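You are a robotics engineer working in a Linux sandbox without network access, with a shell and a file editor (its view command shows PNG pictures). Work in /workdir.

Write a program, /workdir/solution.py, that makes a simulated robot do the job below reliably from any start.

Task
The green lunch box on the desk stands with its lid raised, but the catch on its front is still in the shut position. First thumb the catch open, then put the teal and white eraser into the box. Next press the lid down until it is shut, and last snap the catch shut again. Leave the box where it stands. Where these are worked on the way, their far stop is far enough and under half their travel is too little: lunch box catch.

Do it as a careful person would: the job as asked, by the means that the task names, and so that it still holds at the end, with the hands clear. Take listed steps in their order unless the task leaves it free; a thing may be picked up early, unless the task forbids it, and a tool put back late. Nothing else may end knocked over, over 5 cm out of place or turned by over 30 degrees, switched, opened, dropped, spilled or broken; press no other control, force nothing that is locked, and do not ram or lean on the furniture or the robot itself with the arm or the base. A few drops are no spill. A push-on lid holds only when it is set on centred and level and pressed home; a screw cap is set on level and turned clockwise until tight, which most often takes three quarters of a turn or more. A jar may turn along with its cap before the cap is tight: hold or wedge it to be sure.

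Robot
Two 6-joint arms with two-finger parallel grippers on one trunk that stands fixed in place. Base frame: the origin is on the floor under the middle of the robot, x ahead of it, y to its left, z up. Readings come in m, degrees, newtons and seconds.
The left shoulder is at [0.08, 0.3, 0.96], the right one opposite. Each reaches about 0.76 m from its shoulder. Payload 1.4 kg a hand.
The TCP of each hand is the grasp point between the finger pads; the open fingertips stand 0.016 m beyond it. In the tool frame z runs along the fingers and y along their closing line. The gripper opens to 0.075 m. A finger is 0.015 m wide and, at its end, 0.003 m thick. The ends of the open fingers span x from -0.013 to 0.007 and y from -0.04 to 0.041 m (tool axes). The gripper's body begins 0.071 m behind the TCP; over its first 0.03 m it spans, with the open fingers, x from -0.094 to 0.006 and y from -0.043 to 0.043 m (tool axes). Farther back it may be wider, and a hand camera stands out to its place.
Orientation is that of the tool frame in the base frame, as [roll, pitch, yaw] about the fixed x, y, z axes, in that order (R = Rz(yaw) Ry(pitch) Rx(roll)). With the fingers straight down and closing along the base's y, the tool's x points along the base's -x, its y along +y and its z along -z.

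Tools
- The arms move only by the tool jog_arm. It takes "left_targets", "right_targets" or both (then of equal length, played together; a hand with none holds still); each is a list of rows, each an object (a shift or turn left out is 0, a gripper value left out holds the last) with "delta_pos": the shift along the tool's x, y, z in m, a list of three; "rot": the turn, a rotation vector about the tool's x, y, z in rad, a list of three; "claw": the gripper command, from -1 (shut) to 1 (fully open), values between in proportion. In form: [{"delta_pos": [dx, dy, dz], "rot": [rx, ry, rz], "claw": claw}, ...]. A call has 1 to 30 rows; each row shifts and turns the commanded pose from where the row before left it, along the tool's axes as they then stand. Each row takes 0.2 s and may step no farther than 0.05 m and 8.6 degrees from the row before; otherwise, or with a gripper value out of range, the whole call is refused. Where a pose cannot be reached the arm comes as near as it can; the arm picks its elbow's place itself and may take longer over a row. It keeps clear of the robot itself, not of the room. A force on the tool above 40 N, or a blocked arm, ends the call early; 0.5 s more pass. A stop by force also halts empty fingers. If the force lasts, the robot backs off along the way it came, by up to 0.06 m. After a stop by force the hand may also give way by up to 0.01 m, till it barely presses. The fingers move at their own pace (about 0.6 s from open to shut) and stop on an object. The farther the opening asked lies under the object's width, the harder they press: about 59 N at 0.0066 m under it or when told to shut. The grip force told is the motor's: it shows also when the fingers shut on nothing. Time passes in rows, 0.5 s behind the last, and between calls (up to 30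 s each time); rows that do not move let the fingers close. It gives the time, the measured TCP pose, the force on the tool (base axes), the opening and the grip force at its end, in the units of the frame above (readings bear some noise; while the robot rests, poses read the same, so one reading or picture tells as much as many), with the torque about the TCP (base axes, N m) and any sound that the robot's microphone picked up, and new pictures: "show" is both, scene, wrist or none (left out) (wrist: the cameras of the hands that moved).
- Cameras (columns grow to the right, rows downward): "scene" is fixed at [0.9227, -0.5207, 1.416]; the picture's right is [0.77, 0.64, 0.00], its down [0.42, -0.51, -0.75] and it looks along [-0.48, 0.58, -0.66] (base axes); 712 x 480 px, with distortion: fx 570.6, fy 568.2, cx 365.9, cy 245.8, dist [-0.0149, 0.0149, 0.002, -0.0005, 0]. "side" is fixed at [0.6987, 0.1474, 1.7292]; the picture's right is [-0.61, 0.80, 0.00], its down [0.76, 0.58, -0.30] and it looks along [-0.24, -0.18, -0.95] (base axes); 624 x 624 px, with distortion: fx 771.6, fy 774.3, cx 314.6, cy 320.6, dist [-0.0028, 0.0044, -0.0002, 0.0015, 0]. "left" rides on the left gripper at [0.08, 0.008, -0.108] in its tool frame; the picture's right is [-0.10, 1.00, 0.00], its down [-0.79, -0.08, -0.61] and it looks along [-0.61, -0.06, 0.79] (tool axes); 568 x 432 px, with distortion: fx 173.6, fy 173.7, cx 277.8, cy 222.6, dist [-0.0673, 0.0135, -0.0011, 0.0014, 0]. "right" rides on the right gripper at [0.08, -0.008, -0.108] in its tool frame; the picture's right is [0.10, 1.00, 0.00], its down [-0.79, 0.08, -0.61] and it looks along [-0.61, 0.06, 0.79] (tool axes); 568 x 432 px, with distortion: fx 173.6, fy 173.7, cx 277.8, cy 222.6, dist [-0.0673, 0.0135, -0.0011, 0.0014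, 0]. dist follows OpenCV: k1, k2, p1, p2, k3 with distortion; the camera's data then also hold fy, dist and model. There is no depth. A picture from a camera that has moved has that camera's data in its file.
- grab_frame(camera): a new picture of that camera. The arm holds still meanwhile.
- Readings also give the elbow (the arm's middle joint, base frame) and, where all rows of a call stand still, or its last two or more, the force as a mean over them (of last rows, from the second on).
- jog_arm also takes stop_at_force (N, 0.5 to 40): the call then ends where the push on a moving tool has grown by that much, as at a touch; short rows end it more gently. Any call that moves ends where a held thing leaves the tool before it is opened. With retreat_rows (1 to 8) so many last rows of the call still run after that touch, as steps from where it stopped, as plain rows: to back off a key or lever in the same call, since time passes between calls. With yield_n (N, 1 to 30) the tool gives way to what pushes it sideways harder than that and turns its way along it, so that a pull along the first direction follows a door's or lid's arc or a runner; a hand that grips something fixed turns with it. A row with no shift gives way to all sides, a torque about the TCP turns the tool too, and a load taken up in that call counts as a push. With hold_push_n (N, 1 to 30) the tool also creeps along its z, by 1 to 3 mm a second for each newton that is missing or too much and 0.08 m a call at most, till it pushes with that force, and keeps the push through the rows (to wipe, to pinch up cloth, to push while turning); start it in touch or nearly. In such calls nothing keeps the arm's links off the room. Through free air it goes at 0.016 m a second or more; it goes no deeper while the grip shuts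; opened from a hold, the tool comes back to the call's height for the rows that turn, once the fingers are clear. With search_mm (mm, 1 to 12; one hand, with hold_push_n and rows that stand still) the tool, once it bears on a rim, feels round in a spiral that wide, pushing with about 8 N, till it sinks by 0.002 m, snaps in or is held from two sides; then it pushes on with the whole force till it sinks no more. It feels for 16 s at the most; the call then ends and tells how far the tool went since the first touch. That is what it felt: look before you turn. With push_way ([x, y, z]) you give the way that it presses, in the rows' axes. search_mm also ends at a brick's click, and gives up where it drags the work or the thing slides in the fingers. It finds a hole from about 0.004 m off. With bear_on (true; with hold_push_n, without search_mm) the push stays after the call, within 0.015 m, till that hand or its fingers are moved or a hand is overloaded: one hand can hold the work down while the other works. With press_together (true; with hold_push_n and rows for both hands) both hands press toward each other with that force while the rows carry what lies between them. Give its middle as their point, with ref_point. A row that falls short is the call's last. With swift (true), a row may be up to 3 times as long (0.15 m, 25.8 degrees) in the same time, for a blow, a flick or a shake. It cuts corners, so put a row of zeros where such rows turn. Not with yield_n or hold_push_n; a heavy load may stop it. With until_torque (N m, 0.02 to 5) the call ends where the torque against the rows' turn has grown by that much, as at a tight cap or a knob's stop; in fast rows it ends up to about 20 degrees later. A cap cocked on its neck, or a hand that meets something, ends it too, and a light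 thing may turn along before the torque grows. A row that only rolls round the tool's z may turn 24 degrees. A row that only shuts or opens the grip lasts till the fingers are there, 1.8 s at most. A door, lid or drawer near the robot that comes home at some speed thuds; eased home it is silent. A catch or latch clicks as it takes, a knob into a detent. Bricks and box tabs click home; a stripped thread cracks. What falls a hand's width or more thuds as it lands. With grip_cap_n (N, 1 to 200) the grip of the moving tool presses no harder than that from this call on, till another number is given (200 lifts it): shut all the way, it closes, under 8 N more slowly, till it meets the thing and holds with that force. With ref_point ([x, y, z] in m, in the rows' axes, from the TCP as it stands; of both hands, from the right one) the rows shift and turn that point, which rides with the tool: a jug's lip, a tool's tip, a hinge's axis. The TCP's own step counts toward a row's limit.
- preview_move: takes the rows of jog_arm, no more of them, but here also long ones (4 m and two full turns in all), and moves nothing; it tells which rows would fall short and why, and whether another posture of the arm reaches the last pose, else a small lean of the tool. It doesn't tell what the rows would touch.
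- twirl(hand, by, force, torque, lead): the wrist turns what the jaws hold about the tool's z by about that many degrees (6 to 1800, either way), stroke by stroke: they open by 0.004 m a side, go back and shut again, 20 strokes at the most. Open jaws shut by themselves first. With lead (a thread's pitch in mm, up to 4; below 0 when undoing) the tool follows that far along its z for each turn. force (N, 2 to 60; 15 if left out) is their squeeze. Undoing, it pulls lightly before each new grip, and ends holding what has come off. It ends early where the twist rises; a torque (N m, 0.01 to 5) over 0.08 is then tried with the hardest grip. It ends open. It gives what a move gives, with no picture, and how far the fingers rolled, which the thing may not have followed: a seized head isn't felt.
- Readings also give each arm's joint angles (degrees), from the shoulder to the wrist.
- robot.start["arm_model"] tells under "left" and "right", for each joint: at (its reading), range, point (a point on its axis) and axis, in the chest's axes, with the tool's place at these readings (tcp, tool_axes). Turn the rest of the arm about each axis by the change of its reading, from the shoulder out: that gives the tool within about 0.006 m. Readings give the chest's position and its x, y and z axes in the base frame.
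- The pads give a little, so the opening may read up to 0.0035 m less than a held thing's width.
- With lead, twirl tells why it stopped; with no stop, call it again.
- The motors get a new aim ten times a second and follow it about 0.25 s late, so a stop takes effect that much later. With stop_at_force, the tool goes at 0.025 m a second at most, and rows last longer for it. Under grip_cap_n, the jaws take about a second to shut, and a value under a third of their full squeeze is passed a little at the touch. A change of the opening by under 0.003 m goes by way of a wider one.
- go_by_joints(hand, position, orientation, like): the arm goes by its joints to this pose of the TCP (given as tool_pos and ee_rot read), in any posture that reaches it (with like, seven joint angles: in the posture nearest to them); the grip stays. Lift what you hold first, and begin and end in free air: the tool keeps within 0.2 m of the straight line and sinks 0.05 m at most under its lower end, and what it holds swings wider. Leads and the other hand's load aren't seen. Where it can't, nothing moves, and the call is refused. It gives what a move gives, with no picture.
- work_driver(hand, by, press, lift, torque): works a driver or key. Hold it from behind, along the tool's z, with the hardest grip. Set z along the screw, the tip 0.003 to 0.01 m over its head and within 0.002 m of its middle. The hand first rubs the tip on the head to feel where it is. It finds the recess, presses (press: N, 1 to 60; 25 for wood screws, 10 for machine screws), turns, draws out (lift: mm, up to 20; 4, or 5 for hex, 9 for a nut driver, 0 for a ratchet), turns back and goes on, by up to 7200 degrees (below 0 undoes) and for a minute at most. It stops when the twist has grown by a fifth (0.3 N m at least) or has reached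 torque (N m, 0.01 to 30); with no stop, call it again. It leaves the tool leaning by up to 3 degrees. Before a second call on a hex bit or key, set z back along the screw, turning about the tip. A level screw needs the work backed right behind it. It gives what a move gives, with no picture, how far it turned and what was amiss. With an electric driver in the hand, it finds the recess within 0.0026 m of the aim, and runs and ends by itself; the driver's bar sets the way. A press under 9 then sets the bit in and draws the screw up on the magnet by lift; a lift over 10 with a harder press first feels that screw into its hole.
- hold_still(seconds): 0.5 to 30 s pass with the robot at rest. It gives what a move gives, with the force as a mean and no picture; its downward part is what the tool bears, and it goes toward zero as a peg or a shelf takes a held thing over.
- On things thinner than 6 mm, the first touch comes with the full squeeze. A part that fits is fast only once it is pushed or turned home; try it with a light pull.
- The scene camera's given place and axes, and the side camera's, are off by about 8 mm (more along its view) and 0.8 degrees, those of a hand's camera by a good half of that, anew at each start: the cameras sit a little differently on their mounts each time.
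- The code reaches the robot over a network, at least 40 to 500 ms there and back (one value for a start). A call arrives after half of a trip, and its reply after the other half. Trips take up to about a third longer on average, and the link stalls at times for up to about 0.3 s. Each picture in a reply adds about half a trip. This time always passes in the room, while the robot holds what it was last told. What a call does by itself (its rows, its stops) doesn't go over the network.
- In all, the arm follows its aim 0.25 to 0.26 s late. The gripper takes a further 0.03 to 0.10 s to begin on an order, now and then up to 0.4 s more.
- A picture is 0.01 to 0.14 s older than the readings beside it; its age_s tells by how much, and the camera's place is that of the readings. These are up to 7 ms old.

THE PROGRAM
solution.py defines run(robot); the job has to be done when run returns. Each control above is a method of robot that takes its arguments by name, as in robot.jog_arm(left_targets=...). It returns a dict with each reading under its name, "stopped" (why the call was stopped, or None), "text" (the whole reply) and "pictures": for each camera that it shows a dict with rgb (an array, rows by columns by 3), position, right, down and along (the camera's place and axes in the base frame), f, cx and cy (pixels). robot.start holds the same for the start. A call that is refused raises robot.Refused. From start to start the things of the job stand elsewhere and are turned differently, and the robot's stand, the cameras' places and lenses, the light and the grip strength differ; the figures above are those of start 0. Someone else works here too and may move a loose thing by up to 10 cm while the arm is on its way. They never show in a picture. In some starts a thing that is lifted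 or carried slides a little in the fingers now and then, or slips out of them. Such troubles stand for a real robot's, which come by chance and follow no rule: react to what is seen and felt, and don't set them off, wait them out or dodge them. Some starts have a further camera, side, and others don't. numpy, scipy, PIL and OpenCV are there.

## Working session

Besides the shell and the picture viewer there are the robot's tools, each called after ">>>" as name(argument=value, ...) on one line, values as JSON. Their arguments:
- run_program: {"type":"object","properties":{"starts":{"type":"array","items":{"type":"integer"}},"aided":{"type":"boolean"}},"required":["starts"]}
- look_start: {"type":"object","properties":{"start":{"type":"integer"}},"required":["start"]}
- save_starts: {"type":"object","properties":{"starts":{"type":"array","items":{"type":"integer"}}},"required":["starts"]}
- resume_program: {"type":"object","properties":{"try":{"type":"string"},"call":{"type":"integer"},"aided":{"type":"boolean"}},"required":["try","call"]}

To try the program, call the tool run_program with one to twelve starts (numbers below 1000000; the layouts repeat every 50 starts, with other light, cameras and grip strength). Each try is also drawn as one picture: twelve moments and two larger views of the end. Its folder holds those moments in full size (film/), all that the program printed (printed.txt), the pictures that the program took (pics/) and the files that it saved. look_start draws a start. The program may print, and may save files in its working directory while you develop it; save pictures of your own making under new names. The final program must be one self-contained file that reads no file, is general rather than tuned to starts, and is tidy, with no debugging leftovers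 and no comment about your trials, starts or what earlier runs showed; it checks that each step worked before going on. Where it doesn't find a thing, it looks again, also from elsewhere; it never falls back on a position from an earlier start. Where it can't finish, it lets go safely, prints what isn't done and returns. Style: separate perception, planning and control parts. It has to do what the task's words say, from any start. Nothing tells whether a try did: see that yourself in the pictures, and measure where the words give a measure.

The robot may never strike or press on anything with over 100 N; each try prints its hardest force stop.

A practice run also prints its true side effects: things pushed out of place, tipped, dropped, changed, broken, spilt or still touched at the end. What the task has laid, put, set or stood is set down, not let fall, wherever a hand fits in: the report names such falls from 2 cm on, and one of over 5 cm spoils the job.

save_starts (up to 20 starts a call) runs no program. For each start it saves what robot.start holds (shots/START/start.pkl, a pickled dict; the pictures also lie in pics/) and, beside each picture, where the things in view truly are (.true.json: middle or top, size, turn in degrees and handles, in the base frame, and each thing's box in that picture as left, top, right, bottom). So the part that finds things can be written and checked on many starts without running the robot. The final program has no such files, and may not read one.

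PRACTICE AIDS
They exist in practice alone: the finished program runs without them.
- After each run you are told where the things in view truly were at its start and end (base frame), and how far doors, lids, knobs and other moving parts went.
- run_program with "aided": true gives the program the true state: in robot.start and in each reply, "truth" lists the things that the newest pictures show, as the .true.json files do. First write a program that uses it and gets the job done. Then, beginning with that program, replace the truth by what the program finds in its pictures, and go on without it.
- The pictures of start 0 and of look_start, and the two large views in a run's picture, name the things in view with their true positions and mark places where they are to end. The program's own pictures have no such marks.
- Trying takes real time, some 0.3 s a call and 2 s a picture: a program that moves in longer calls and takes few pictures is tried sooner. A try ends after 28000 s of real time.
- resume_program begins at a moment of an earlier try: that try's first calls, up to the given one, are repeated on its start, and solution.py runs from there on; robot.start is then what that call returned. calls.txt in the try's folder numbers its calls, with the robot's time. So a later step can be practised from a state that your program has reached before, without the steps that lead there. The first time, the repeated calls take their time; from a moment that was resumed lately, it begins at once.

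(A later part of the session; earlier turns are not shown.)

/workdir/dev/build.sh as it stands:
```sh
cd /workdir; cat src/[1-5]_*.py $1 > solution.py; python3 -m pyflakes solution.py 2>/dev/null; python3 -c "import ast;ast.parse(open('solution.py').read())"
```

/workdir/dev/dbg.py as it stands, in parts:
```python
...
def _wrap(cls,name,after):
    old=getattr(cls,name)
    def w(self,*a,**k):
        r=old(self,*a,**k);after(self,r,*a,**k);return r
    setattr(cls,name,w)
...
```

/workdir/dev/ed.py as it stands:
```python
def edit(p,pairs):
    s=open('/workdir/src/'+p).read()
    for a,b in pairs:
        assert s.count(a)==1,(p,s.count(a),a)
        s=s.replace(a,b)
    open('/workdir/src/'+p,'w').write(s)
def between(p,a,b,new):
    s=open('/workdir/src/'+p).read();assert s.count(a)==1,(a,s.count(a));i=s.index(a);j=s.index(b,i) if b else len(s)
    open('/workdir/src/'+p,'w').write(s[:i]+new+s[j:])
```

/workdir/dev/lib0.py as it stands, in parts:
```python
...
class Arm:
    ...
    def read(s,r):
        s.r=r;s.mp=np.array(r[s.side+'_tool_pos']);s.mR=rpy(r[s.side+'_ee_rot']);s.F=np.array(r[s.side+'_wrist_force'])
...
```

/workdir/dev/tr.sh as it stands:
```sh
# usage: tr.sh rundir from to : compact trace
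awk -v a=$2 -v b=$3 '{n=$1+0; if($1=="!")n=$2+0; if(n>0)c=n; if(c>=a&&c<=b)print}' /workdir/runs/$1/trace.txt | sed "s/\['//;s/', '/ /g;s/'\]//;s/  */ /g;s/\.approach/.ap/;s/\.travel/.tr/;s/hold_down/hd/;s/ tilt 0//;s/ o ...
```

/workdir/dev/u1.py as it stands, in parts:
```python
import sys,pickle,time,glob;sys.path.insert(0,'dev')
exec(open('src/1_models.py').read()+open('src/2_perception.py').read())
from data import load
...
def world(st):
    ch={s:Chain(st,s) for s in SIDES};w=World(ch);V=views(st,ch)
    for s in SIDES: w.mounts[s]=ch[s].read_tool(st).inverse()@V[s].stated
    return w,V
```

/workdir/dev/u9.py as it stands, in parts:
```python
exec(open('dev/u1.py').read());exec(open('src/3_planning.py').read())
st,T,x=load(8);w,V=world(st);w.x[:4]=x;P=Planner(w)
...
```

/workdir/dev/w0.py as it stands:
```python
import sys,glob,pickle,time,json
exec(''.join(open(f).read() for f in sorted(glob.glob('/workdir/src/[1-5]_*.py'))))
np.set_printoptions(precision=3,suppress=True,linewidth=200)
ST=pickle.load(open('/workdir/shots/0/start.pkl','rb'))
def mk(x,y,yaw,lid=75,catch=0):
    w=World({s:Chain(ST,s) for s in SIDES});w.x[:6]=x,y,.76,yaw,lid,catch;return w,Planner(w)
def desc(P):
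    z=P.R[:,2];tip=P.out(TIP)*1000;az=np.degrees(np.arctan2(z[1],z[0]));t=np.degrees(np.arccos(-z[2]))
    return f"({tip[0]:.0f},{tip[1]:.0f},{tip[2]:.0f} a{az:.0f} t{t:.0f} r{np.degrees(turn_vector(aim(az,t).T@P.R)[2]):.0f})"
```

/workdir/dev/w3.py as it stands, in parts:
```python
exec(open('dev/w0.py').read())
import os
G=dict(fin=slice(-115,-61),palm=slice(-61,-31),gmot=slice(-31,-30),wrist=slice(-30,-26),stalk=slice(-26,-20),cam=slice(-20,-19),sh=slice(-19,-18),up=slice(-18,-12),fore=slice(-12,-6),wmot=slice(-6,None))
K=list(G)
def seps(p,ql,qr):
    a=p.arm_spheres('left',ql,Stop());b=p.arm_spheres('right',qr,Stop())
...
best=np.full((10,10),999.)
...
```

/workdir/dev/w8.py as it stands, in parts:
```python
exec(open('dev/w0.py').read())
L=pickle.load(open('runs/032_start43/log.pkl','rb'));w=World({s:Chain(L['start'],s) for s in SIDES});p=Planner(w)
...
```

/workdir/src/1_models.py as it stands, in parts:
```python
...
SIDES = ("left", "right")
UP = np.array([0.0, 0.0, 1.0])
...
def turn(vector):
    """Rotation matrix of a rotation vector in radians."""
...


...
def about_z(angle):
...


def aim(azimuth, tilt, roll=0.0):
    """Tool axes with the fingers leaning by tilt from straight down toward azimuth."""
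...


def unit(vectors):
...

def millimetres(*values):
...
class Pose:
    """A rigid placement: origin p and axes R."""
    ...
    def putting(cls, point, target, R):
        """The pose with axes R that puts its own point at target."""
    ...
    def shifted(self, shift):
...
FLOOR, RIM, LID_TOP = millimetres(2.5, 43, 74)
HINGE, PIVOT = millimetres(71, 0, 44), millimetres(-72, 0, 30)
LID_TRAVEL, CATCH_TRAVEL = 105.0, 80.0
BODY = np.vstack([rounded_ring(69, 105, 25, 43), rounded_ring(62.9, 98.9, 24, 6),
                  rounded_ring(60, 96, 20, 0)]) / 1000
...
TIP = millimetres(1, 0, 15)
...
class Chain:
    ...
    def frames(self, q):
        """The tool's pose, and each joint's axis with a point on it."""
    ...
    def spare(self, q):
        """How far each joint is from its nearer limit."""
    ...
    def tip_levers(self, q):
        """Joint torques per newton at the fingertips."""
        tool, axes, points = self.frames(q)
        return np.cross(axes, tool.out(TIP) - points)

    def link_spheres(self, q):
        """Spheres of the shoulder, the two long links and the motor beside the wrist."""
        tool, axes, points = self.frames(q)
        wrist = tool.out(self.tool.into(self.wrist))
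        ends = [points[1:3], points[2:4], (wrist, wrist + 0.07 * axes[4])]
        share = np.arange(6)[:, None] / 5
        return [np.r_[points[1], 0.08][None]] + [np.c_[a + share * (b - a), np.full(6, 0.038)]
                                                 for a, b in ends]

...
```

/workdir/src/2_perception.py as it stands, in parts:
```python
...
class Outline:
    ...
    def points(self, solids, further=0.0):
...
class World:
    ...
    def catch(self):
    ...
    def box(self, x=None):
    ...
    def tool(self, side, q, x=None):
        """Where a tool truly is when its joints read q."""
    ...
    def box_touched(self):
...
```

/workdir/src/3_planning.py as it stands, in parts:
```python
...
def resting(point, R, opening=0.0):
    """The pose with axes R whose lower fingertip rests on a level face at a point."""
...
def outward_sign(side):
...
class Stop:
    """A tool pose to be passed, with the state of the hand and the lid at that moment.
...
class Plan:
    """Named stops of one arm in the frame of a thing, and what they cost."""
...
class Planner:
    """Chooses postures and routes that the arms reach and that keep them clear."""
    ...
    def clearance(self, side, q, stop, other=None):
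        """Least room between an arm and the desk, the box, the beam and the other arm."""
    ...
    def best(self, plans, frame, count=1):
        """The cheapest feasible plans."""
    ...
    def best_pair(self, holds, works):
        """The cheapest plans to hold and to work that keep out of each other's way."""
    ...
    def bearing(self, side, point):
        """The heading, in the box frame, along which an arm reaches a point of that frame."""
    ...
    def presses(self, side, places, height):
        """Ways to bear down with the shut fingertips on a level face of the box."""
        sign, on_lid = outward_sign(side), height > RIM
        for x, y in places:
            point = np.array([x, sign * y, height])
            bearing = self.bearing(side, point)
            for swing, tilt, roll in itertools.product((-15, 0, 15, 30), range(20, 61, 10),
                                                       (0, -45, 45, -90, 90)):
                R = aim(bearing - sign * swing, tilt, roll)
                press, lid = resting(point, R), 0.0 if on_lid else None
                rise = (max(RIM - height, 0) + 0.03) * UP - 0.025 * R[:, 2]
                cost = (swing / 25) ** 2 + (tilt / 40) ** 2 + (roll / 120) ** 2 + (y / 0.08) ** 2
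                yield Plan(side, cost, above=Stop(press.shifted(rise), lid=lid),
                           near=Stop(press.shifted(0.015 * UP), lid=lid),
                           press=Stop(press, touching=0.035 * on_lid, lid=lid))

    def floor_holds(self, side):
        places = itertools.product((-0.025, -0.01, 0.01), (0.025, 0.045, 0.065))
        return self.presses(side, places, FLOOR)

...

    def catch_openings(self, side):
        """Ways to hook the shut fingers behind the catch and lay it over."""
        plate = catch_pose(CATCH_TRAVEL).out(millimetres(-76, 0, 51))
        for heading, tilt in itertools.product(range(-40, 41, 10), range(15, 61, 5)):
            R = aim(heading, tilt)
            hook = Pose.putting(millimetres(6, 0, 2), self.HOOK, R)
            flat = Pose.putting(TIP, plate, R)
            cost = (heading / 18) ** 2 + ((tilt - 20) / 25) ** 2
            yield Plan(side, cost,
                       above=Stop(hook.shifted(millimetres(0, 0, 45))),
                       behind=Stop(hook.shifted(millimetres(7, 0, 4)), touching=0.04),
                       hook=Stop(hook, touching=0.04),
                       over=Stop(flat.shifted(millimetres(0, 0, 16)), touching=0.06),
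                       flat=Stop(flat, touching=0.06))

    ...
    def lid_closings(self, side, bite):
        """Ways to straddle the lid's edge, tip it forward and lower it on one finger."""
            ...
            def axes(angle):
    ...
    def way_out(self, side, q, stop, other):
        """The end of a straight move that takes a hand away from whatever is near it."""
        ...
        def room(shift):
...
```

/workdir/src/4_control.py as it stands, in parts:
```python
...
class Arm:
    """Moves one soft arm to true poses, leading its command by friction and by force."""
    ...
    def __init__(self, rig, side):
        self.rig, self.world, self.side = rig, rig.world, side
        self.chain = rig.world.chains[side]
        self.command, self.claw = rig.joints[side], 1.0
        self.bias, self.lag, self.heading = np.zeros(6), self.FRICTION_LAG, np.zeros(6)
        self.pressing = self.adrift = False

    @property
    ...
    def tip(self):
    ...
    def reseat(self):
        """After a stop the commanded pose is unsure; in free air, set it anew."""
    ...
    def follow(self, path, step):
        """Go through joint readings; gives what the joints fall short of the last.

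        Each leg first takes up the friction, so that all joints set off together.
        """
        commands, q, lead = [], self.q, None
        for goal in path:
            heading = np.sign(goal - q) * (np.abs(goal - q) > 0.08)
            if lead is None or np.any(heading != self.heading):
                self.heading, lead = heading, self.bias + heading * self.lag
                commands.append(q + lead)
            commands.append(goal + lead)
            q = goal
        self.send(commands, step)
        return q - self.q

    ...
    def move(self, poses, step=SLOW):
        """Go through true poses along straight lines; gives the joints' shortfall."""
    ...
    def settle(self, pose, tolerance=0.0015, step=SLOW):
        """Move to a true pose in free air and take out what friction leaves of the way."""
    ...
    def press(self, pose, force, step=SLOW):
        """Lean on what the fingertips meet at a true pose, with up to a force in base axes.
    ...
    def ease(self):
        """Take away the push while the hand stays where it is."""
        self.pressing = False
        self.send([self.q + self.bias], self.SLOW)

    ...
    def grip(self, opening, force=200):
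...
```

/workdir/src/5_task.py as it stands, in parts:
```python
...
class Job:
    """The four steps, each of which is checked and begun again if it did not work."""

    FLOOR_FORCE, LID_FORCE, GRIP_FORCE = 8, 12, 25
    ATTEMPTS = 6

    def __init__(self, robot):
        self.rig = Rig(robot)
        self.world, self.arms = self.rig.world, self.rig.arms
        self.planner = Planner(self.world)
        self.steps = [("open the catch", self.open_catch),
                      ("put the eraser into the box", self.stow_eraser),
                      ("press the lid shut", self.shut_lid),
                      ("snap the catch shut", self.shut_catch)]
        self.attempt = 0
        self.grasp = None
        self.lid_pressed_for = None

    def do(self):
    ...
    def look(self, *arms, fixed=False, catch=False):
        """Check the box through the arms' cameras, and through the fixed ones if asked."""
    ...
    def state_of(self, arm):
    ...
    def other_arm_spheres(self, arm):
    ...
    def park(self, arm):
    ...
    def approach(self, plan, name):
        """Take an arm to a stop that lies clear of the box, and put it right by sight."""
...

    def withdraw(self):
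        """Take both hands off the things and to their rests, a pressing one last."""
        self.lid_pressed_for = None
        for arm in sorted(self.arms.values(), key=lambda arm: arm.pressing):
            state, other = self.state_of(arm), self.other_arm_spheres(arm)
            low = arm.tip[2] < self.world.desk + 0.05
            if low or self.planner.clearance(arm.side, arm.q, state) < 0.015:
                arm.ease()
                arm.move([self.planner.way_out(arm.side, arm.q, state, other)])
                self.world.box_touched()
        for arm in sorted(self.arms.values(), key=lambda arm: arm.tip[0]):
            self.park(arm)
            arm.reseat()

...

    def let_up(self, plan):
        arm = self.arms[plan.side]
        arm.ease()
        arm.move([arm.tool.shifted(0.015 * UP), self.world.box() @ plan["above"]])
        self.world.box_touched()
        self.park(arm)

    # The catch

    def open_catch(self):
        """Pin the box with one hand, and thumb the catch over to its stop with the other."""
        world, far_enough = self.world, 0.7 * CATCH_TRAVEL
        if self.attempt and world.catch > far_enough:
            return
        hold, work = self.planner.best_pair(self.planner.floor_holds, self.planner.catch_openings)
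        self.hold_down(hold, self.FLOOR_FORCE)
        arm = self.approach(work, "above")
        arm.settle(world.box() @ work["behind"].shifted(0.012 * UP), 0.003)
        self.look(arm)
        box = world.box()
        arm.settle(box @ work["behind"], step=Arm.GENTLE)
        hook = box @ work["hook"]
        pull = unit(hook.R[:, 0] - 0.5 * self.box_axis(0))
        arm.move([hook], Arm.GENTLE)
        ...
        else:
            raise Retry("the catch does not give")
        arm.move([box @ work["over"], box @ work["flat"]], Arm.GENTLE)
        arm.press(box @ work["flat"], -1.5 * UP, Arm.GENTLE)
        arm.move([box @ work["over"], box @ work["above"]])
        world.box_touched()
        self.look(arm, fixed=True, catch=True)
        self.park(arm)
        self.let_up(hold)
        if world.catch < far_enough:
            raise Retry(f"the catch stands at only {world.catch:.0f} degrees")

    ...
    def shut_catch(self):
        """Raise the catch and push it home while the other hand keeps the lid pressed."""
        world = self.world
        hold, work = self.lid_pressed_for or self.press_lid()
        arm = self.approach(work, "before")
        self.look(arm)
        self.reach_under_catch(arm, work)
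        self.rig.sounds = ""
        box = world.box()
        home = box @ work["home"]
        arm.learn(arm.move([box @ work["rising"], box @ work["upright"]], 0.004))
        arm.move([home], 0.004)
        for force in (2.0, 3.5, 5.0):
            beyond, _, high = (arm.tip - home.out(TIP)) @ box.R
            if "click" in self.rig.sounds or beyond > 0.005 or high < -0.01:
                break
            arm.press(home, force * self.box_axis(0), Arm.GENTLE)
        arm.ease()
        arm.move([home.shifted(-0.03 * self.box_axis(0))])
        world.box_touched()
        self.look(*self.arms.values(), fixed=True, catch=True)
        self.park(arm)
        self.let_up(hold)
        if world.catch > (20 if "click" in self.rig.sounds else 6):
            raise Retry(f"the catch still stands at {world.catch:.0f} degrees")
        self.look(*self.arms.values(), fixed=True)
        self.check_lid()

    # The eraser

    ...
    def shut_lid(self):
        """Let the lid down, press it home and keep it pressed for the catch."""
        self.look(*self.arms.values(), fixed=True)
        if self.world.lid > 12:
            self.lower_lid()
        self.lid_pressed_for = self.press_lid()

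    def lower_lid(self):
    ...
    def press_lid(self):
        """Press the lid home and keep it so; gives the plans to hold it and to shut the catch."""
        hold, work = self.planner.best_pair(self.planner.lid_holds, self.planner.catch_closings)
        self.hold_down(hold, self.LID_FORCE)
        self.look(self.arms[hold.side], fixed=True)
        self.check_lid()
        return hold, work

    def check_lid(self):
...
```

View /workdir/dev/m1.png

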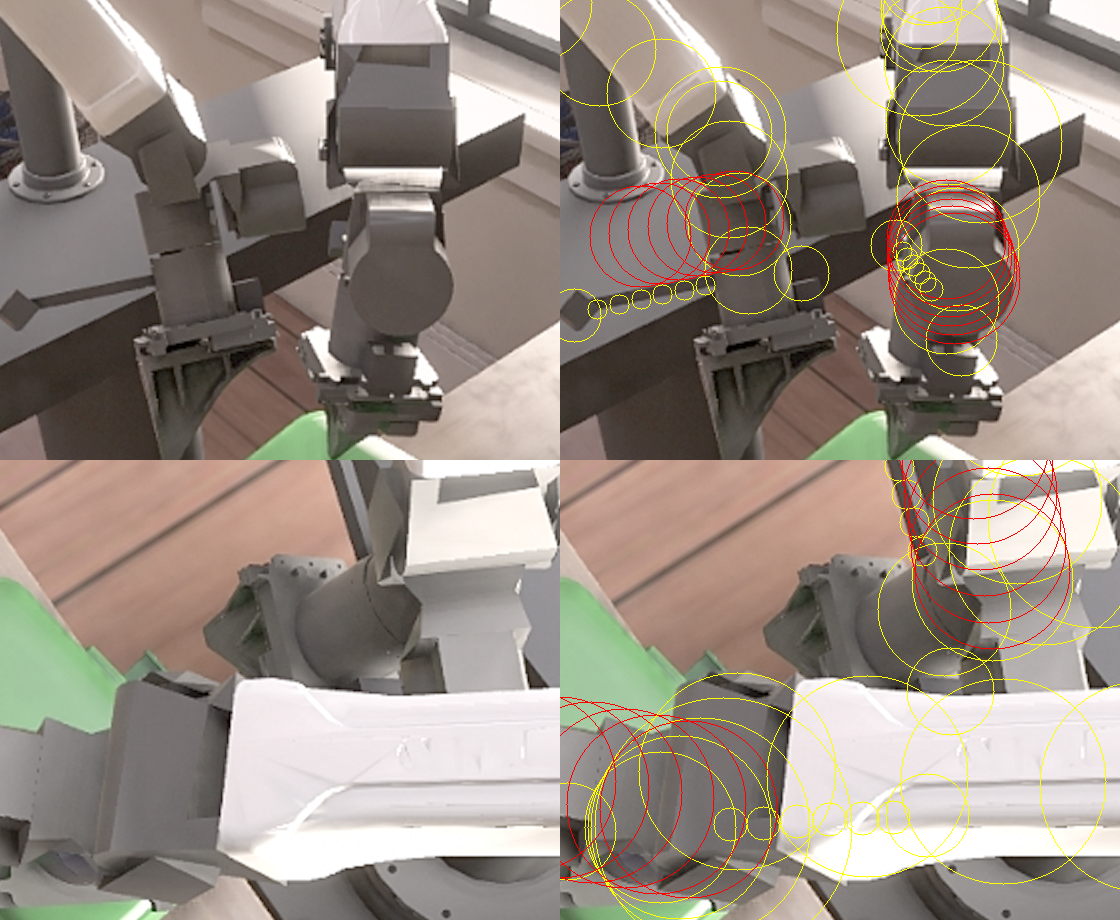

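```bash
cd /workdir && python3 - <<'E'
exec(open('dev/ed.py').read())
edit('1_models.py',[("(wrist, wrist + 0.07 * axes[4])]","(wrist, wrist + 0.07 * unit(points[4] - wrist))]"),("        tool, axes, points = self.frames(q)\n        wrist = tool.out","        tool, _, points = self.frames(q)\n        wrist = tool.out")])
E
python3 dev/w4.py | cut -c1-400; python3 dev/w3.py | tail -21
```

```text
Counter({'met': 235, 'every row is in reach': 125})
('cam', 'fin') [-16, -12]
('cam', 'gmot') [-21]
('cam', 'palm') [-27, -19, -18, -18, -14, -13, -5]
('cam', 'wmot') [-24, -19, -17, -17, -16, -15]
('cam', 'wrist') [-38, -32, -28, -27, -19, -18, -15]
('fin', 'fin') [-11]
('fin', 'palm') [-22, -21, -20, -20, -19, -19, -18, -18, -17, -17, -17, -16, -16, -15, -15, -13, -13, -12, -12, -8, -7, -6, -5, -3, 1, 6, 7]
('fin', 'wrist') [-17]
('fore', 'wmot') [-13, 6]
('fore', 'wrist') [-18]
('gmot', 'palm') [-32, -31, -30, -25, -23, -23, -23, -23, -22, -19, -18, -18, -17, -15, -14, -14]
('gmot', 'wmot') [-20, -16, -8]
('palm', 'palm') [-32, -29, -26, -26, -25, -24, -23, -23, -22, -22, -22, -21, -21, -20, -20, -20, -20, -20, -19, -19, -19, -19, -19, -19, -19, -18, -18, -18, -18, -18, -16, -16, -16, -16, -16, -15, -15, -15, -15, -15, -14, -14, -14, -13, -13, -13, -13, -12, -12, -11, -8, -8, -5, -4, -2, 4]
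('palm', 'stalk') [-19]
('palm', 'wmot') [-26, -26, -22, -21, -20, -20, -19, -17, -16, -16, -16, -15, -15, -14, -14, -14, -14, -14, -13, -12, -12, -12, -12, -12, -12, -11, -11, -11, -11, -10, -10, -10, -10, -10, -10, -9, -9, -9, -9, -8, -8, -8, -7, -7, -7, -6, -6, -6, -6, -6, -6, -5, -5, -5, -5, -4, -4, -4, -4, -3, -2, -1, 0, 7]
('palm', 'wrist') [-33, -31, -28, -22, -22, -21, -21, -21, -18, -15, -14, -12, -12, -12, -10, -10, -8, -5, -3, 2]
('stalk', 'wmot') [-8]
('wmot', 'wmot') [-16, -14, -12, -12, -11, -10, -4, -1]
('wmot', 'wrist') [-19, -13, -12, -11, -9, -7, -6, -4, -2, 0, 1]
['fin', 'palm', 'gmot', 'wrist', 'stalk', 'cam', 'sh', 'up', 'fore', 'wmot']
[[ 32  12  58  41  48  33 108 144  53  37]
 [ 12   4  42  21  21   3  63 105  26   8]
 [ 58  42  85  61  61  40  55  82  66  37]
 [ 41  21  61  58  59  44 -10 -19  51  21]
 [ 48  21  61  59  57  35  97 123  93  34]
 [ 33   3  40  44  35  25 156 182  80  17]
 [108  63  55 -10  97 156 407 240  45  -3]
 [144 105  82 -19 123 182 240 209   1  14]
 [ 53  26  66  51  93  80  45   1  47  23]
 [ 37   8  37  21  34  17  -3  14  23   3]]
[[ 62  39  78  82 125 187 313 325 121  73]
 [ 87  49  78  71 111 168 287 287  87  63]
 [167 133 161 161 201 248 352 332 160 137]
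 [133  93 118 116 162 218 322 250 107  86]
 [108  64  60  58 126 204 313 306  73   2]
 [ 95  54  42  38 111 190 298 293  57 -23]
 [307 261 259 197 314 373 410 396 240 206]
 [324 282 262 168 314 371 396 272 189 191]
 [221 175 186 120 225 273 339 234 111 121]
 [161 118 136 123 181 235 327 281 109  93]]
```

```bash
cd /workdir && cat > dev/w9.py <<'E'
exec(open('dev/w0.py').read())
def walls(p,side,kind):
    sign=outward_sign(side)
    W=dict(front=[((-66.4,sign*y),-sign*90) for y in (45,55,68)],side=[((x,sign*102.4),0) for x in (-30,-15,0)])[kind]
    for (place,heading),tilt in itertools.product(W,range(30,64,3)):
        lean=turn(np.radians(9)*about_z(heading)[:,0]*(sign if heading else -sign))
        R=lean@aim(heading,tilt);press=Pose.putting(TIP,millimetres(*place,34),R)
        yield Plan(side,(tilt/40)**2,above=Stop(press.shifted(.05*UP),.03),near=Stop(press.shifted(.015*UP),.03),press=Stop(press,.03))
def floor(p,side):
    for x,y in itertools.product((-.035,-.025,-.01,.01),(.025,.045,.06,.075)):
        point=np.array([x,y,FLOOR]);b=p.bearing(side,point)
        for swing,tilt,roll in itertools.product((-15,0,15),range(40,61,3),(0,-45,45,-65,65,-90,90)):
            R=aim(b-swing,tilt,roll);press=resting(point,R);rise=(RIM+.027)*UP-.025*R[:,2]
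            yield Plan(side,(swing/25)**2+(tilt/40)**2+(y/.08)**2,above=Stop(press.shifted(rise)),near=Stop(press.shifted(.015*UP)),press=Stop(press))
for b in [(.586,-.218,-8),(.627,-.217,2),(.618,-.274,7),(.618,-.274,-12),(.618,-.274,15),(.64,-.29,0),(.66,-.31,0),(.66,-.2,0),(.56,-.31,0)]:
    w,p=mk(*b);o=[]
    for name,g in (('floor',floor(p,'left')),('front',walls(p,'left','front')),('side',walls(p,'left','side'))):
        r=p.best(g,w.box())
        o.append(f"{name} {r[0].cost:.1f} {desc(r[0]['press'])} el{w.chains['left'].spare(r[0].joints[-1])[2]:.0f} c{p.clearance('left',r[0].joints[-1],r[0].stops['press'])*1000:.0f}" if r else name+' -')
    print(b,f'R{np.hypot(b[0]-.06,b[1]-.3):.3f}',*o,sep=' | ')
print(next(walls(p,'left','front'))['press'].R[:,1],next(walls(p,'left','side'))['press'].R[:,1])
E
OMP_NUM_THREADS=1 python3 dev/w9.py
```

```text
(0.586, -0.218, -8) | R0.738 | floor - | front 3.4 (-66,55,34 a-84 t57 r11) el41 c13 | side 1.9 (-30,102,34 a-8 t49 r-12) el53 c13
(0.627, -0.217, 2) | R0.767 | floor - | front 4.6 (-66,68,34 a-84 t57 r11) el41 c8 | side 3.4 (-30,102,34 a-6 t55 r-11) el41 c11
(0.618, -0.274, 7) | R0.801 | floor - | front 7.7 (-66,68,34 a-85 t60 r10) el31 c6 | side -
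(0.618, -0.274, -12) | R0.801 | floor - | front - | side -
(0.618, -0.274, 15) | R0.801 | floor - | front 5.8 (-66,68,34 a-84 t57 r11) el33 c8 | side -
(0.64, -0.29, 0) | R0.827 | floor - | front - | side -
(0.66, -0.31, 0) | R0.856 | floor - | front - | side -
(0.66, -0.2, 0) | R0.781 | floor - | front - | side 4.5 (-30,102,34 a-6 t57 r-11) el38 c9
(0.56, -0.31, 0) | R0.789 | floor - | front 6.1 (-66,68,34 a-85 t60 r10) el40 c6 | side -
[0.988 0.    0.156] [ 0.     0.988 -0.156]
```

```bash
cd /workdir && python3 - <<'E'
exec(open('dev/ed.py').read())
edit('1_models.py',[("LID_TRAVEL, CATCH_TRAVEL = 105.0, 80.0\n","LID_TRAVEL, CATCH_TRAVEL, WALL_LEAN = 105.0, 80.0, 9.0\n")])
between('3_planning.py',"    def floor_holds(self, side):","    def catch_openings",'''    def pinches(self, side):
        """Ways to take the front or the side wall between the fingers, near their corner."""
        sign, opening = outward_sign(side), 0.03
        front = [(-66.4, sign * y, -sign * 90, sign) for y in (52, 70)]
        flank = [(x, sign * 102.4, 0, -sign) for x in (-30, -12)]
        for (x, y, heading, outward), tilt in itertools.product(front + flank, range(30, 61, 3)):
            R = turn(np.radians(outward * WALL_LEAN) * about_z(heading)[:, 0]) @ aim(heading, tilt)
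            press = Pose.putting(TIP, millimetres(x, y, 34), R)
            yield Plan(side, 4 + (tilt / 40) ** 2, above=Stop(press.shifted(0.045 * UP), opening),
                       near=Stop(press.shifted(0.02 * UP), opening), press=Stop(press, opening))

    def open_box_holds(self, side):
        places = itertools.product((-0.025, -0.01, 0.01), (0.025, 0.045, 0.065))
        return itertools.chain(self.presses(side, places, FLOOR), self.pinches(side))

    def lid_holds(self, side):
        places = [*itertools.product((-0.035, -0.015), (0.03, 0.06)), (-0.042, 0.075)]
        return self.presses(side, places, LID_TOP)

''')
edit('3_planning.py',[("range(20, 61, 10),\n                                                       (0, -45","range(20, 71, 10),\n                                                       (0, -45")])
edit('4_control.py',[("        self.pressing = self.adrift = False\n","        self.adrift = False\n"),("        self.pressing = False\n        self.send","        self.send")])
edit('5_task.py',[
("FLOOR_FORCE, LID_FORCE, GRIP_FORCE","PIN_FORCE, LID_FORCE, GRIP_FORCE"),("self.FLOOR_FORCE","self.PIN_FORCE"),
("        self.grasp = None\n        self.lid_pressed_for = None\n","        self.grasp = self.hold = self.closing = None\n"),
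("        hold, work = self.planner.best_pair(self.planner.floor_holds, self.planner.catch_openings)\n","        hold, work = self.planner.best_pair(self.planner.open_box_holds,\n                                            self.planner.catch_openings)\n"),
("        self.let_up(hold)\n        if world.catch < far","        self.let_up()\n        if world.catch < far"),
("        self.let_up(hold)\n        if world.catch > (20","        self.let_up()\n        if world.catch > (20"),
("        hold, work = self.lid_pressed_for or self.press_lid()\n","        if not self.hold:\n            self.press_lid()\n        work = self.closing\n"),
("        self.lid_pressed_for = self.press_lid()\n","        self.press_lid()\n"),
('''"""Press the lid home and keep it so; gives the plans to hold it and to shut the catch."""
        hold, work = self.planner.best_pair(self.planner.lid_holds, self.planner.catch_closings)
''','''"""Press the lid home and keep it so, in a way that leaves room to shut the catch."""
        hold, self.closing = self.planner.best_pair(self.planner.lid_holds,
                                                    self.planner.catch_closings)
'''),("        self.check_lid()\n        return hold, work\n","        self.check_lid()\n"),
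])
between('5_task.py',"    def withdraw(self):","    # The catch",'''    def back_off(self, arm):
        """Take a hand away from the box or the desk, if it is close to either."""
        self.let_go(arm)
        state, other = self.state_of(arm), self.other_arm_spheres(arm)
        low = arm.tip[2] < self.world.desk + 0.05
        if low or self.planner.clearance(arm.side, arm.q, state) < 0.015:
            self.world.box_touched()
            arm.move([self.planner.way_out(arm.side, arm.q, state, other)])

    def withdraw(self):
        """Take both hands off the things and to their rests, a holding one last.

        A hand that the other hinders is left until that one has made room.
        """
        for arm in sorted(self.arms.values(), key=self.is_holding):
            with contextlib.suppress(Retry):
                self.back_off(arm)
        for arm in sorted(self.arms.values(), key=lambda arm: arm.tip[0]):
            self.park(arm)
            arm.reseat()

    # Holding the box

    def is_holding(self, arm):
        return self.hold is not None and self.hold.side == arm.side

    def hold_down(self, plan, force):
        """Pin the box to the desk with one hand's fingertips, which may pinch its wall."""
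        arm = self.approach(plan, "above")
        arm.settle(self.world.box() @ plan["near"], 0.003)
        self.look(arm)
        press, self.hold = self.world.box() @ plan["press"], plan
        if plan.stops["press"].opening:
            arm.settle(press, step=Arm.GENTLE)
            arm.grip(0.0, self.GRIP_FORCE)
        else:
            arm.move([press], Arm.GENTLE)
        arm.press(press, -force * UP)
        self.world.box_touched()

    def let_go(self, arm):
        """Take away a hand's push, and open it if it pinches the box."""
        with contextlib.suppress(Retry):
            arm.ease()
        if self.is_holding(arm):
            opening, self.hold = self.hold.stops["press"].opening, None
            if opening:
                arm.grip(opening)

    def let_up(self):
        arm, above = self.arms[self.hold.side], self.world.box() @ self.hold["above"]
        self.let_go(arm)
        arm.move([arm.tool.shifted(0.015 * UP), above])
        self.world.box_touched()
        self.park(arm)

''')
E
cat > dev/w10.py <<'E'
# feasibility map of the planners
exec(open('dev/w0.py').read())
def cell(x,y,yaw,what):
    try:
        if what=='open':
            w,p=mk(x,y,yaw);h,k=p.best_pair(p.open_box_holds,p.catch_openings);return f"{k.side[0]}{'P' if h.stops['press'].opening else 'f'}{h.cost+k.cost:<3.0f}"
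        if what=='shut':
            w,p=mk(x,y,yaw,0,80);h,k=p.best_pair(p.lid_holds,p.catch_closings);return f"{k.side[0]} {h.cost+k.cost:<3.0f}"
        w,p=mk(x,y,yaw,int(what),80);r=p.best(itertools.chain(*(p.lid_closings(s,.004) for s in SIDES)),w.box());return f"{r[0].side[0]} {r[0].cost:<3.0f}" if r else ' --- '
    except Retry: return ' --- '
if __name__=='__main__':
  for what in sys.argv[1:]:
    print(what,'columns y=-.03,-.11,-.19,-.24,-.28,-.31 for yaw -13 | +13')
    for x in (.40,.42,.45,.52,.58,.62,.66):
        print(x,'|'.join(' '.join(cell(x,y,yaw,what) for y in (-.03,-.11,-.19,-.24,-.28,-.31)) for yaw in (-13,13)),flush=True)
E
export OMP_NUM_THREADS=1; (time python3 dev/w10.py open 105 > dev/mk0.txt) 2>&1 | grep real & python3 dev/w10.py shut 75 > dev/mk1.txt; wait; cat dev/mk0.txt dev/mk1.txt
```

```text
Still running in the background as job /tmp/bash_jobs.1000/dfd6dd48f62f (pid 9488).
```

```bash
cd /workdir; cat dev/mk0.txt dev/mk1.txt
```

```text
open columns y=-.03,-.11,-.19,-.24,-.28,-.31 for yaw -13 | +13
0.4 rP9   rP8   rP8   rP8   rP9   rP9  |lP9   rP8   rP8   rP9   rP9   rP9  
0.42 lf8   lf7   rP8   rP8   rP8   rP8  |lP9   rP8   rP8   rP8   rP8   rP8  
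0.45 rf4   lf5   lf7   rf6   lP8   rP8  |rf5   lP8   rP8   rP8   rP8   rP8  
0.52 lf5   lf5   rf5   lP7   rP8   rP10 |rf7   lP8   rP8   rP8   rP8   rP8  
0.58 lf5   rf4   lP7   rP7   rP9    --- |rf5   rf5   rf6   rP8   rP8   rP10 
0.62 lf5   lf5   lf8   rP9    ---   --- |rf5   rf5   rP8   rP8   rP11   --- 
0.66 lf5   lf6   rP9    ---   ---   --- |rf5   rP8   rP8   rP12   ---   --- 
105 columns y=-.03,-.11,-.19,-.24,-.28,-.31 for yaw -13 | +13
0.4 l 1   r 1   r 3   r 5   r 8    --- |l 1   l 3   l 10   ---   ---  r 8  
0.42 l 1   r 1   r 3   r 4   r 7   r 9  |l 1   l 3   l 11   ---   ---  r 8  
0.45 l 1   r 1   r 2   r 4   r 5   r 6  |l 1   r 4   r 8   r 9   r 8   r 5  
0.52 l 1   r 1   r 1   r 2   r 2   r 3  |r 1   r 2   r 3   r 3   r 3   r 2  
0.58 l 3   r 2   r 1   r 1   r 1   r 1  |r 1   r 1   r 1   r 1   r 1   r 1  
0.62 r 4   r 2   r 1   r 1   r 1   r 1  |r 3   r 2   r 1   r 1   r 1   r 1  
shut columns y=-.03,-.11,-.19,-.24,-.28,-.31 for yaw -13 | +13
0.4  ---   ---   ---   ---   ---   --- | ---   ---   ---   ---   ---   --- 
0.42 r 4   r 4   r 6   r 8    ---   --- |l 7   r 11   ---   ---   ---   --- 
0.45 r 1   r 1   r 3   l 6   l 6   l 6  |l 1   r 5   r 13  r 10  r 9   r 7  
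0.52 l 1   l 1   l 1   l 1   l 2   l 3  |l 1   l 1   r 6   r 6   r 6   r 5  
0.58 l 1   l 1   l 1   l 2   l 2   l 3  |r 1   l 2   r 4   r 4   r 4   r 4  
0.62 l 1   l 1   l 1   l 1   l 3   r 7  |r 1   r 2   r 3   r 4   r 4   r 5  
0.66 l 1   l 1   l 1   l 3   r 9    --- |r 2   r 2   r 3   r 4   r 5   r 6  
75 columns y=-.03,-.11,-.19,-.24,-.28,-.31 for yaw -13 | +13
0.4 l 1   r 1   r 3   r 5   l 8   l 10 |l 2   l 4   l 9    ---   ---  r 10 
0.42 l 1   r 1   r 3   r 5   l 8   r 10 |l 2   l 4   l 10   ---   ---  r 9  
0.45 l 1   r 1   r 2   r 4   r 5   r 6  |r 2   r 4   r 10  r 10  r 9   r 6  
0.52 l 2   r 1   r 2   r 2   r 3   r 3  |r 1   r 2   r 4   r 4   r 3   r 3  
0.58 l 2   r 2   r 1   r 1   r 2   r 2  |r 1   r 1   r 2   r 2   r 2   r 2  
0.62 l 3   r 3   r 2   r 1   r 1   r 1  |r 2   r 2   r 1   r 1   r 1   r 1  
0.66 l 5   r 4   r 2   r 2   r 2   r 2  |r 3   r 2   r 2   r 2   r 2   r 2  
```

```bash
cd /workdir; kill -- -$(cat /tmp/bash_jobs.1000/dfd6dd48f62f/pid) 2>/dev/null; cat > dev/only1.py <<'E'
_wrap(Job,'__init__',lambda self,r,*a:setattr(self,'steps',self.steps[:1]))
Planner.open_box_holds=Planner.pinches
E
cat dev/dbg.py dev/only1.py > /tmp/tail.py; sh dev/build.sh /tmp/tail.py
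```

```text
(no output)
```

>>> run_program(starts=[44,46,8], aided=true)

```text
start 44: the program ran to its end; ended at 94 s after 54 calls; force stops 0; side effects: none; picture: runs/034_start44/film.png
truly, at the start (base frame, m): lunch box catch middle [0.549, -0.219, 0.807], turned to 0.0 degrees (shut 0.0, open 80.0); eraser middle [0.526, 0.109, 0.766], turned -12.0 degrees; lunch box middle [0.627, -0.217, 0.781], turned -88.0 degrees; lunch box lid middle [0.701, -0.215, 0.881], turned to 75.0 degrees (shut 0.0, open 105.0); coin middle [0.75, 0.2, 0.761], turned -90.0 degrees; tumbler middle [0.78, -0.32, 0.806], turned -90.0 degrees; toy car middle [0.798, 0.34, 0.773], turned -70.0 degrees; front wheel middle [0.805, 0.32, 0.766], turned to 0.0 degrees (shut 0.0, open 360.0)
truly, at the end (base frame, m): lunch box catch middle [0.559, -0.224, 0.788], turned to 75.7 degrees (shut 0.0, open 80.0); eraser middle [0.526, 0.109, 0.766], turned -12.0 degrees; lunch box middle [0.644, -0.195, 0.781], turned -71.0 degrees; lunch box lid middle [0.75, -0.159, 0.87], turned to 105.0 degrees (shut 0.0, open 105.0)
truly, parts that move: lunch box catch turns from 0 (shut) to 80 (open) degrees: 0 at the start, 0 to 75.7 on the way, 75.7 at the end; lunch box lid turns from 0 (shut) to 105 (open) degrees: 75 at the start, 75 to 105 on the way, 105 at the end; front wheel turns from 0 (shut) to 360 (open) degrees: 0 at the start, 0 to 0 on the way, 0 at the end
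Done: the eraser is in the lunch box, and lid and catch are shut.
sounds [] calls 54 real 162

start 46: the program ran to its end; ended at 114 s after 66 calls; force stops 0; side effects: lunch box was pushed out of place; picture: runs/034_start46/film.png
truly, at the start (base frame, m): lunch box catch middle [0.54, -0.284, 0.807], turned to 0.0 degrees (shut 0.0, open 80.0); eraser middle [0.691, 0.085, 0.766], turned -70.0 degrees; lunch box middle [0.618, -0.274, 0.781], turned -83.0 degrees; lunch box lid middle [0.691, -0.265, 0.881], turned to 75.0 degrees (shut 0.0, open 105.0); coin middle [0.75, 0.2, 0.761], turned -90.0 degrees; tumbler middle [0.78, -0.32, 0.806], turned -90.0 degrees; rear wheel middle [0.782, 0.36, 0.766], turned to 0.0 degrees (shut 0.0, open 360.0); toy car middle [0.789, 0.34, 0.773], turned -70.0 degrees; front wheel middle [0.796, 0.32, 0.766], turned to 0.0 degrees (shut 0.0, open 360.0)
truly, at the end (base frame, m): lunch box catch middle [0.579, -0.263, 0.787], turned to 80.0 degrees (shut 0.0, open 80.0); eraser middle [0.691, 0.085, 0.766], turned -70.0 degrees; lunch box middle [0.663, -0.23, 0.781], turned -69.0 degrees; lunch box lid middle [0.66, -0.231, 0.827], turned to -0.0 degrees (shut 0.0, open 105.0)
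truly, parts that move: lunch box catch turns from 0 (shut) to 80 (open) degrees: 0 at the start, 0 to 80 on the way, 80 at the end; lunch box lid turns from 0 (shut) to 105 (open) degrees: 75 at the start, -0 to 75.1 on the way, -0 at the end; rear wheel turns from 0 (shut) to 360 (open) degrees: 0 at the start, 0 to 0 on the way, 0 at the end; front wheel turns from 0 (shut) to 360 (open) degrees: 0 at the start, 0 to 0 on the way, 0 at the end
Could not yet open the catch: the box is not where it was.
Done: the eraser is in the lunch box, and lid and catch are shut.
sounds ['58click'] calls 66 real 215

start 8: the program ran to its end; ended at 93 s after 51 calls; force stops 0; side effects: none; picture: runs/034_start8/film.png
truly, at the start (base frame, m): lunch box catch middle [0.437, -0.15, 0.807], turned to 0.0 degrees (shut 0.0, open 80.0); eraser middle [0.541, 0.159, 0.766], turned 41.0 degrees; lunch box middle [0.515, -0.15, 0.781], turned -90.0 degrees; lunch box lid middle [0.589, -0.15, 0.881], turned to 75.0 degrees (shut 0.0, open 105.0); rear wheel middle [0.658, 0.36, 0.766], turned to 0.0 degrees (shut 0.0, open 360.0); toy car middle [0.665, 0.34, 0.773], turned -70.0 degrees; front wheel middle [0.672, 0.32, 0.766], turned to 0.0 degrees (shut 0.0, open 360.0); tumbler middle [0.73, -0.32, 0.806], turned -90.0 degrees; coin middle [0.7, 0.2, 0.761], turned -90.0 degrees; letter block middle [0.775, 0.3, 0.777], turned -102.0 degrees; notebook middle [0.74, -0.1, 0.766], turned -86.0 degrees; coin middle [0.78, 0.2, 0.761], turned -90.0 degrees; baseball cap middle [0.756, 0.487, 0.811], turned -65.0 degrees; sponge middle [0.72, -0.56, 0.778]; pencil middle [0.725, 0.04, 0.764], turned -8.0 degrees; coin middle [0.79, 0.145, 0.761],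 turned -90.0 degrees
truly, at the end (base frame, m): lunch box catch middle [0.425, -0.15, 0.787], turned to 80.0 degrees (shut 0.0, open 80.0); eraser middle [0.541, 0.159, 0.766], turned 41.0 degrees; lunch box middle [0.515, -0.15, 0.781], turned -90.0 degrees; lunch box lid middle [0.627, -0.149, 0.87], turned to 105.0 degrees (shut 0.0, open 105.0); rear wheel middle [0.658, 0.36, 0.766], turned to 0.0 degrees (shut 0.0, open 360.0); toy car middle [0.665, 0.34, 0.773], turned -70.0 degrees; front wheel middle [0.672, 0.32, 0.766], turned to 0.0 degrees (shut 0.0, open 360.0); tumbler middle [0.73, -0.32, 0.806], turned -90.0 degrees; coin middle [0.7, 0.2, 0.761], turned -90.0 degrees
truly, parts that move: lunch box catch turns from 0 (shut) to 80 (open) degrees: 0 at the start, 0 to 80 on the way, 80 at the end; lunch box lid turns from 0 (shut) to 105 (open) degrees: 75 at the start, 75 to 105 on the way, 105 at the end; rear wheel turns from 0 (shut) to 360 (open) degrees: 0 at the start, 0 to 0 on the way, 0 at the end; front wheel turns from 0 (shut) to 360 (open) degrees: 0 at the start, 0 to 0 on the way, 0 at the end
Done: the eraser is in the lunch box, and lid and catch are shut.
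sounds [] calls 51 real 171
```

```bash
cd /workdir; sh dev/build.sh; for s in 44 46 8; do sh dev/tr.sh 034_start$s 9 46 | cut -c1-150; echo; done
```

```text
10 20s l oc.hd.ap (-80,71,93 a-85 t60 r10) F [ 0 -1 0] op 30
 14 BOX[1] True le8 sc9 si8 [ 3 1 -9] 632,-217,2 L75.3 C2 | 627,-217,2 L75.0 C0.0
15 26s l oc.hd.ap (-65,69,80 a-85 t60 r10) F [0 0 1] op 30
16 28s l oc.hd (-67,69,59 a-85 t61 r11) F [0 0 0] op 30
17 29s l oc.hd (-67,71,49 a-85 t60 r10) F [ 0 0 -1] op 30
18 30s l oc.hd (-66,69,51 a-85 t60 r10) F [0 0 0] op 30
 19 BOX[2] True le8 [-1 -2 0] 632,-217,2 L75.5 C2 | 627,-217,2 L75.0 C0.0
20 32s l oc.hd (-66,71,36 a-85 t60 r10) F [ 0 -1 -1] op 30
21 34s l oc.hd (-67,70,34 a-85 t60 r10) F [ 0 -1 -1] op 30
23 38s l oc.hd (-67,69,32 a-85 t60 r10) F [ 0 0 -7] op 7
25 42s r oc.ap (-72,0,107 a0 t20 r-0) F [ 1 0 -1]
 29 BOX[3] True ri8 sc7 si6 [-19 3 -3] 649,-196,19 L104.9 C2 | 645,-195,19 L105.0 C0.0
30 49s r oc.ap (-63,1,93 a0 t20 r1) F [0 0 0]
31 51s r oc (-50,-1,67 a-1 t21 r-1) F [ 0 0 -1]
32 52s r oc (-58,0,65 a1 t19 r1) F [1 0 0]
33 53s r oc (-58,1,61 a0 t19 r0) F [0 0 1]
34 54s r oc (-51,-1,68 a-0 t21 r-0) F [0 0 1]
 35 BOX[4] True ri8 [ 1 2 -1] 648,-197,19 L104.2 C2 | 645,-195,19 L105.0 C0.0
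36 56s r oc (-56,0,51 a-0 t20 r-0) F [0 0 2]
37 58s r oc (-55,1,52 a0 t20 r0) F [ 0 0 -1]
38 59s r oc (-56,-0,51 a-0 t20 r0) F [0 0 2]
39 60s r oc (-55,0,49 a-0 t20 r-0) F [-1 0 2]
40 61s r oc (-60,0,49 a-0 t20 r-0) F [0 0 0]
41 63s r oc (-72,1,47 a2 t17 r2) F [ 0 0 -2]
42 67s r oc (-90,1,35 a0 t21 r1) F [ 1 0 -4]
43 68s r oc (-90,1,34 a0 t21 r1) F [ 0 0 -3]
44 71s r oc (-60,-1,99 a0 t21 r0) F [ 0 0 -2]

10 21s l oc.hd.ap (-81,68,97 a-85 t61 r10) F [ 0 -1 0] op 30
 14 BOX[1] True le8 sc10 si9 [12 -2 -5] 612,-274,7 L75.1 C0 | 618,-274,7 L75.0 C0.0
15 27s l oc.hd.ap (-67,72,77 a-85 t60 r10) F [0 0 0] op 30
16 28s l oc.hd (-69,71,47 a-85 t59 r9) F [ 0 -1 1] op 30
17 30s l oc.hd (-66,72,48 a-85 t60 r10) F [0 1 1] op 30
18 31s l oc.hd (-67,68,57 a-85 t61 r11) F [0 1 1] op 30
19 32s l oc.hd (-65,70,53 a-85 t61 r11) F [ 0 0 -1] op 30
 20 BOX[2] True le9 [-1 -3 0] 612,-273,7 L75.0 C0 | 618,-274,7 L75.0 C0.0
21 34s l oc.hd (-67,68,40 a-85 t61 r11) F [ 0 -1 0] op 30
22 35s l oc.hd (-65,72,31 a-85 t60 r10) F [ 1 -1 -1] op 30
23 37s l oc.hd (-67,71,32 a-85 t60 r10) F [0 0 0] op 30
24 38s l oc.hd (-65,72,34 a-85 t60 r10) F [0 0 0] op 30
26 43s l oc.hd (-70,68,34 a-86 t60 r10) F [ 0 0 -6] op 6
28 46s r oc.ap (-73,0,107 a0 t20 r0) F [ 1 0 -1]
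 32 BOX[3] True ri10 sc10 si9/55 [-20 7 4] 625,-258,21 L22.7 C0 | 629,-257,21 L21.6 C0.0
33 53s r oc.ap (-72,2,99 a0 t18 r1) F [ 2 0 -3]
34 54s r oc.ap (-69,3,99 a2 t18 r1) F [ 3 0 -4]
35 55s r oc.ap (-69,3,98 a1 t18 r1) F [ 3 -1 -5]
36 56s r oc.ap (-71,2,95 a2 t18 r2) F [ 3 0 -4]
37 58s r oc (-59,1,75 a1 t20 r1) F [ 3 -1 -7]
38 60s r oc (-64,2,67 a1 t19 r1) F [ 2 -1 -4]
39 61s r oc (-63,2,67 a1 t19 r1) F [ 2 0 -3]
40 62s r oc (-63,2,67 a2 t18 r2) F [ 2 -1 -3]
 41 BOX[4] False ri3 [-1 -6 -2] 625,-257,21 L22.5 C0 | 647,-243,24 L19.2 C0.0
 41 BOX[5] True ri9 [-22 -5 3] 627,-258,21 L21.3 C0 | 647,-243,24 L19.2 C0.0
42 65s r oc (-67,1,67 a2 t18 r3) F [ 5 -1 -8]
43 68s r oc (-68,1,65 a1 t18 r1) F [ 5 -1 -8]
44 70s r oc (-68,1,65 a-0 t18 r0) F [ 4 0 -7]
45 72s r oc (-68,2,65 a1 t17 r1) F [ 5 0 -8]
46 75s r oc (-68,1,65 a-0 t19 r-0) F [ 3 0 -4]

10 21s r oc.hd.ap (-41,-103,91 a15 t31 r17) F [0 1 0] op 30
 14 BOX[1] True ri9 sc9 si8 [-1 -5 0] 512,-152,-0 L75.0 C0 | 515,-150,0 L75.0 C0.0
15 27s r oc.hd.ap (-31,-103,78 a15 t31 r17) F [ 1 1 -1] op 30
16 28s r oc.hd (-30,-102,54 a16 t31 r18) F [ 2 1 -3] op 30
 17 BOX[2] True ri9 [-1 1 1] 513,-153,-0 L74.9 C0 | 515,-150,0 L75.0 C0.0
18 31s r oc.hd (-31,-103,34 a15 t31 r18) F [ 2 1 -3] op 30
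20 35s r oc.hd (-32,-104,32 a15 t31 r17) F [ 0 0 -7] op 3
22 41s l oc.ap (-58,-3,117 a-10 t50 r0) F [1 0 0]
 26 BOX[3] True le9 sc9 si8 [-14 -2 -1] 516,-155,-0 L75.4 C0 | 515,-150,0 L75.4 C0.0
27 47s l oc.ap (-57,-2,100 a-10 t50 r-0) F [ 1 -1 -1]
28 49s l oc (-51,-3,74 a-10 t50 r-0) F [ 1 0 -2]
29 50s l oc (-51,0,67 a-9 t50 r1) F [ 1 0 -1]
30 51s l oc (-51,-3,70 a-10 t50 r0) F [0 0 0]
 31 BOX[4] True le8 [-1 -1 -1] 517,-155,-1 L75.2 C0 | 515,-150,0 L75.6 C0.0
32 54s l oc (-50,-2,61 a-10 t50 r0) F [ 1 -1 -2]
33 55s l oc (-50,-4,60 a-11 t50 r-0) F [0 0 0]
34 56s l oc (-51,-2,58 a-10 t50 r-0) F [0 0 1]
35 58s l oc (-56,1,51 a-10 t50 r0) F [-2 1 3]
36 60s l oc (-58,1,50 a-10 t50 r0) F [-3 1 0]
37 61s l oc (-59,1,49 a-10 t49 r1) F [-3 0 -1]
38 62s l oc (-78,2,37 a-10 t46 r2) F [-1 0 -1]
39 66s l oc (-91,1,34 a-10 t51 r-0) F [ 0 0 -1]
40 67s l oc (-91,1,35 a-10 t51 r-0) F [ 0 0 -2]
41 71s l oc (-58,-1,98 a-10 t50 r-0) F [ 0 0 -1]
 44 BOX[5] True le8 sc8 si7 [-1 -1 1] 516,-155,-0 L104.1 C80 | 515,-150,0 L105.0 C80.0
45 79s l oc.park (-187,514,156 a-4 t10 r0) F [0 0 0]
```

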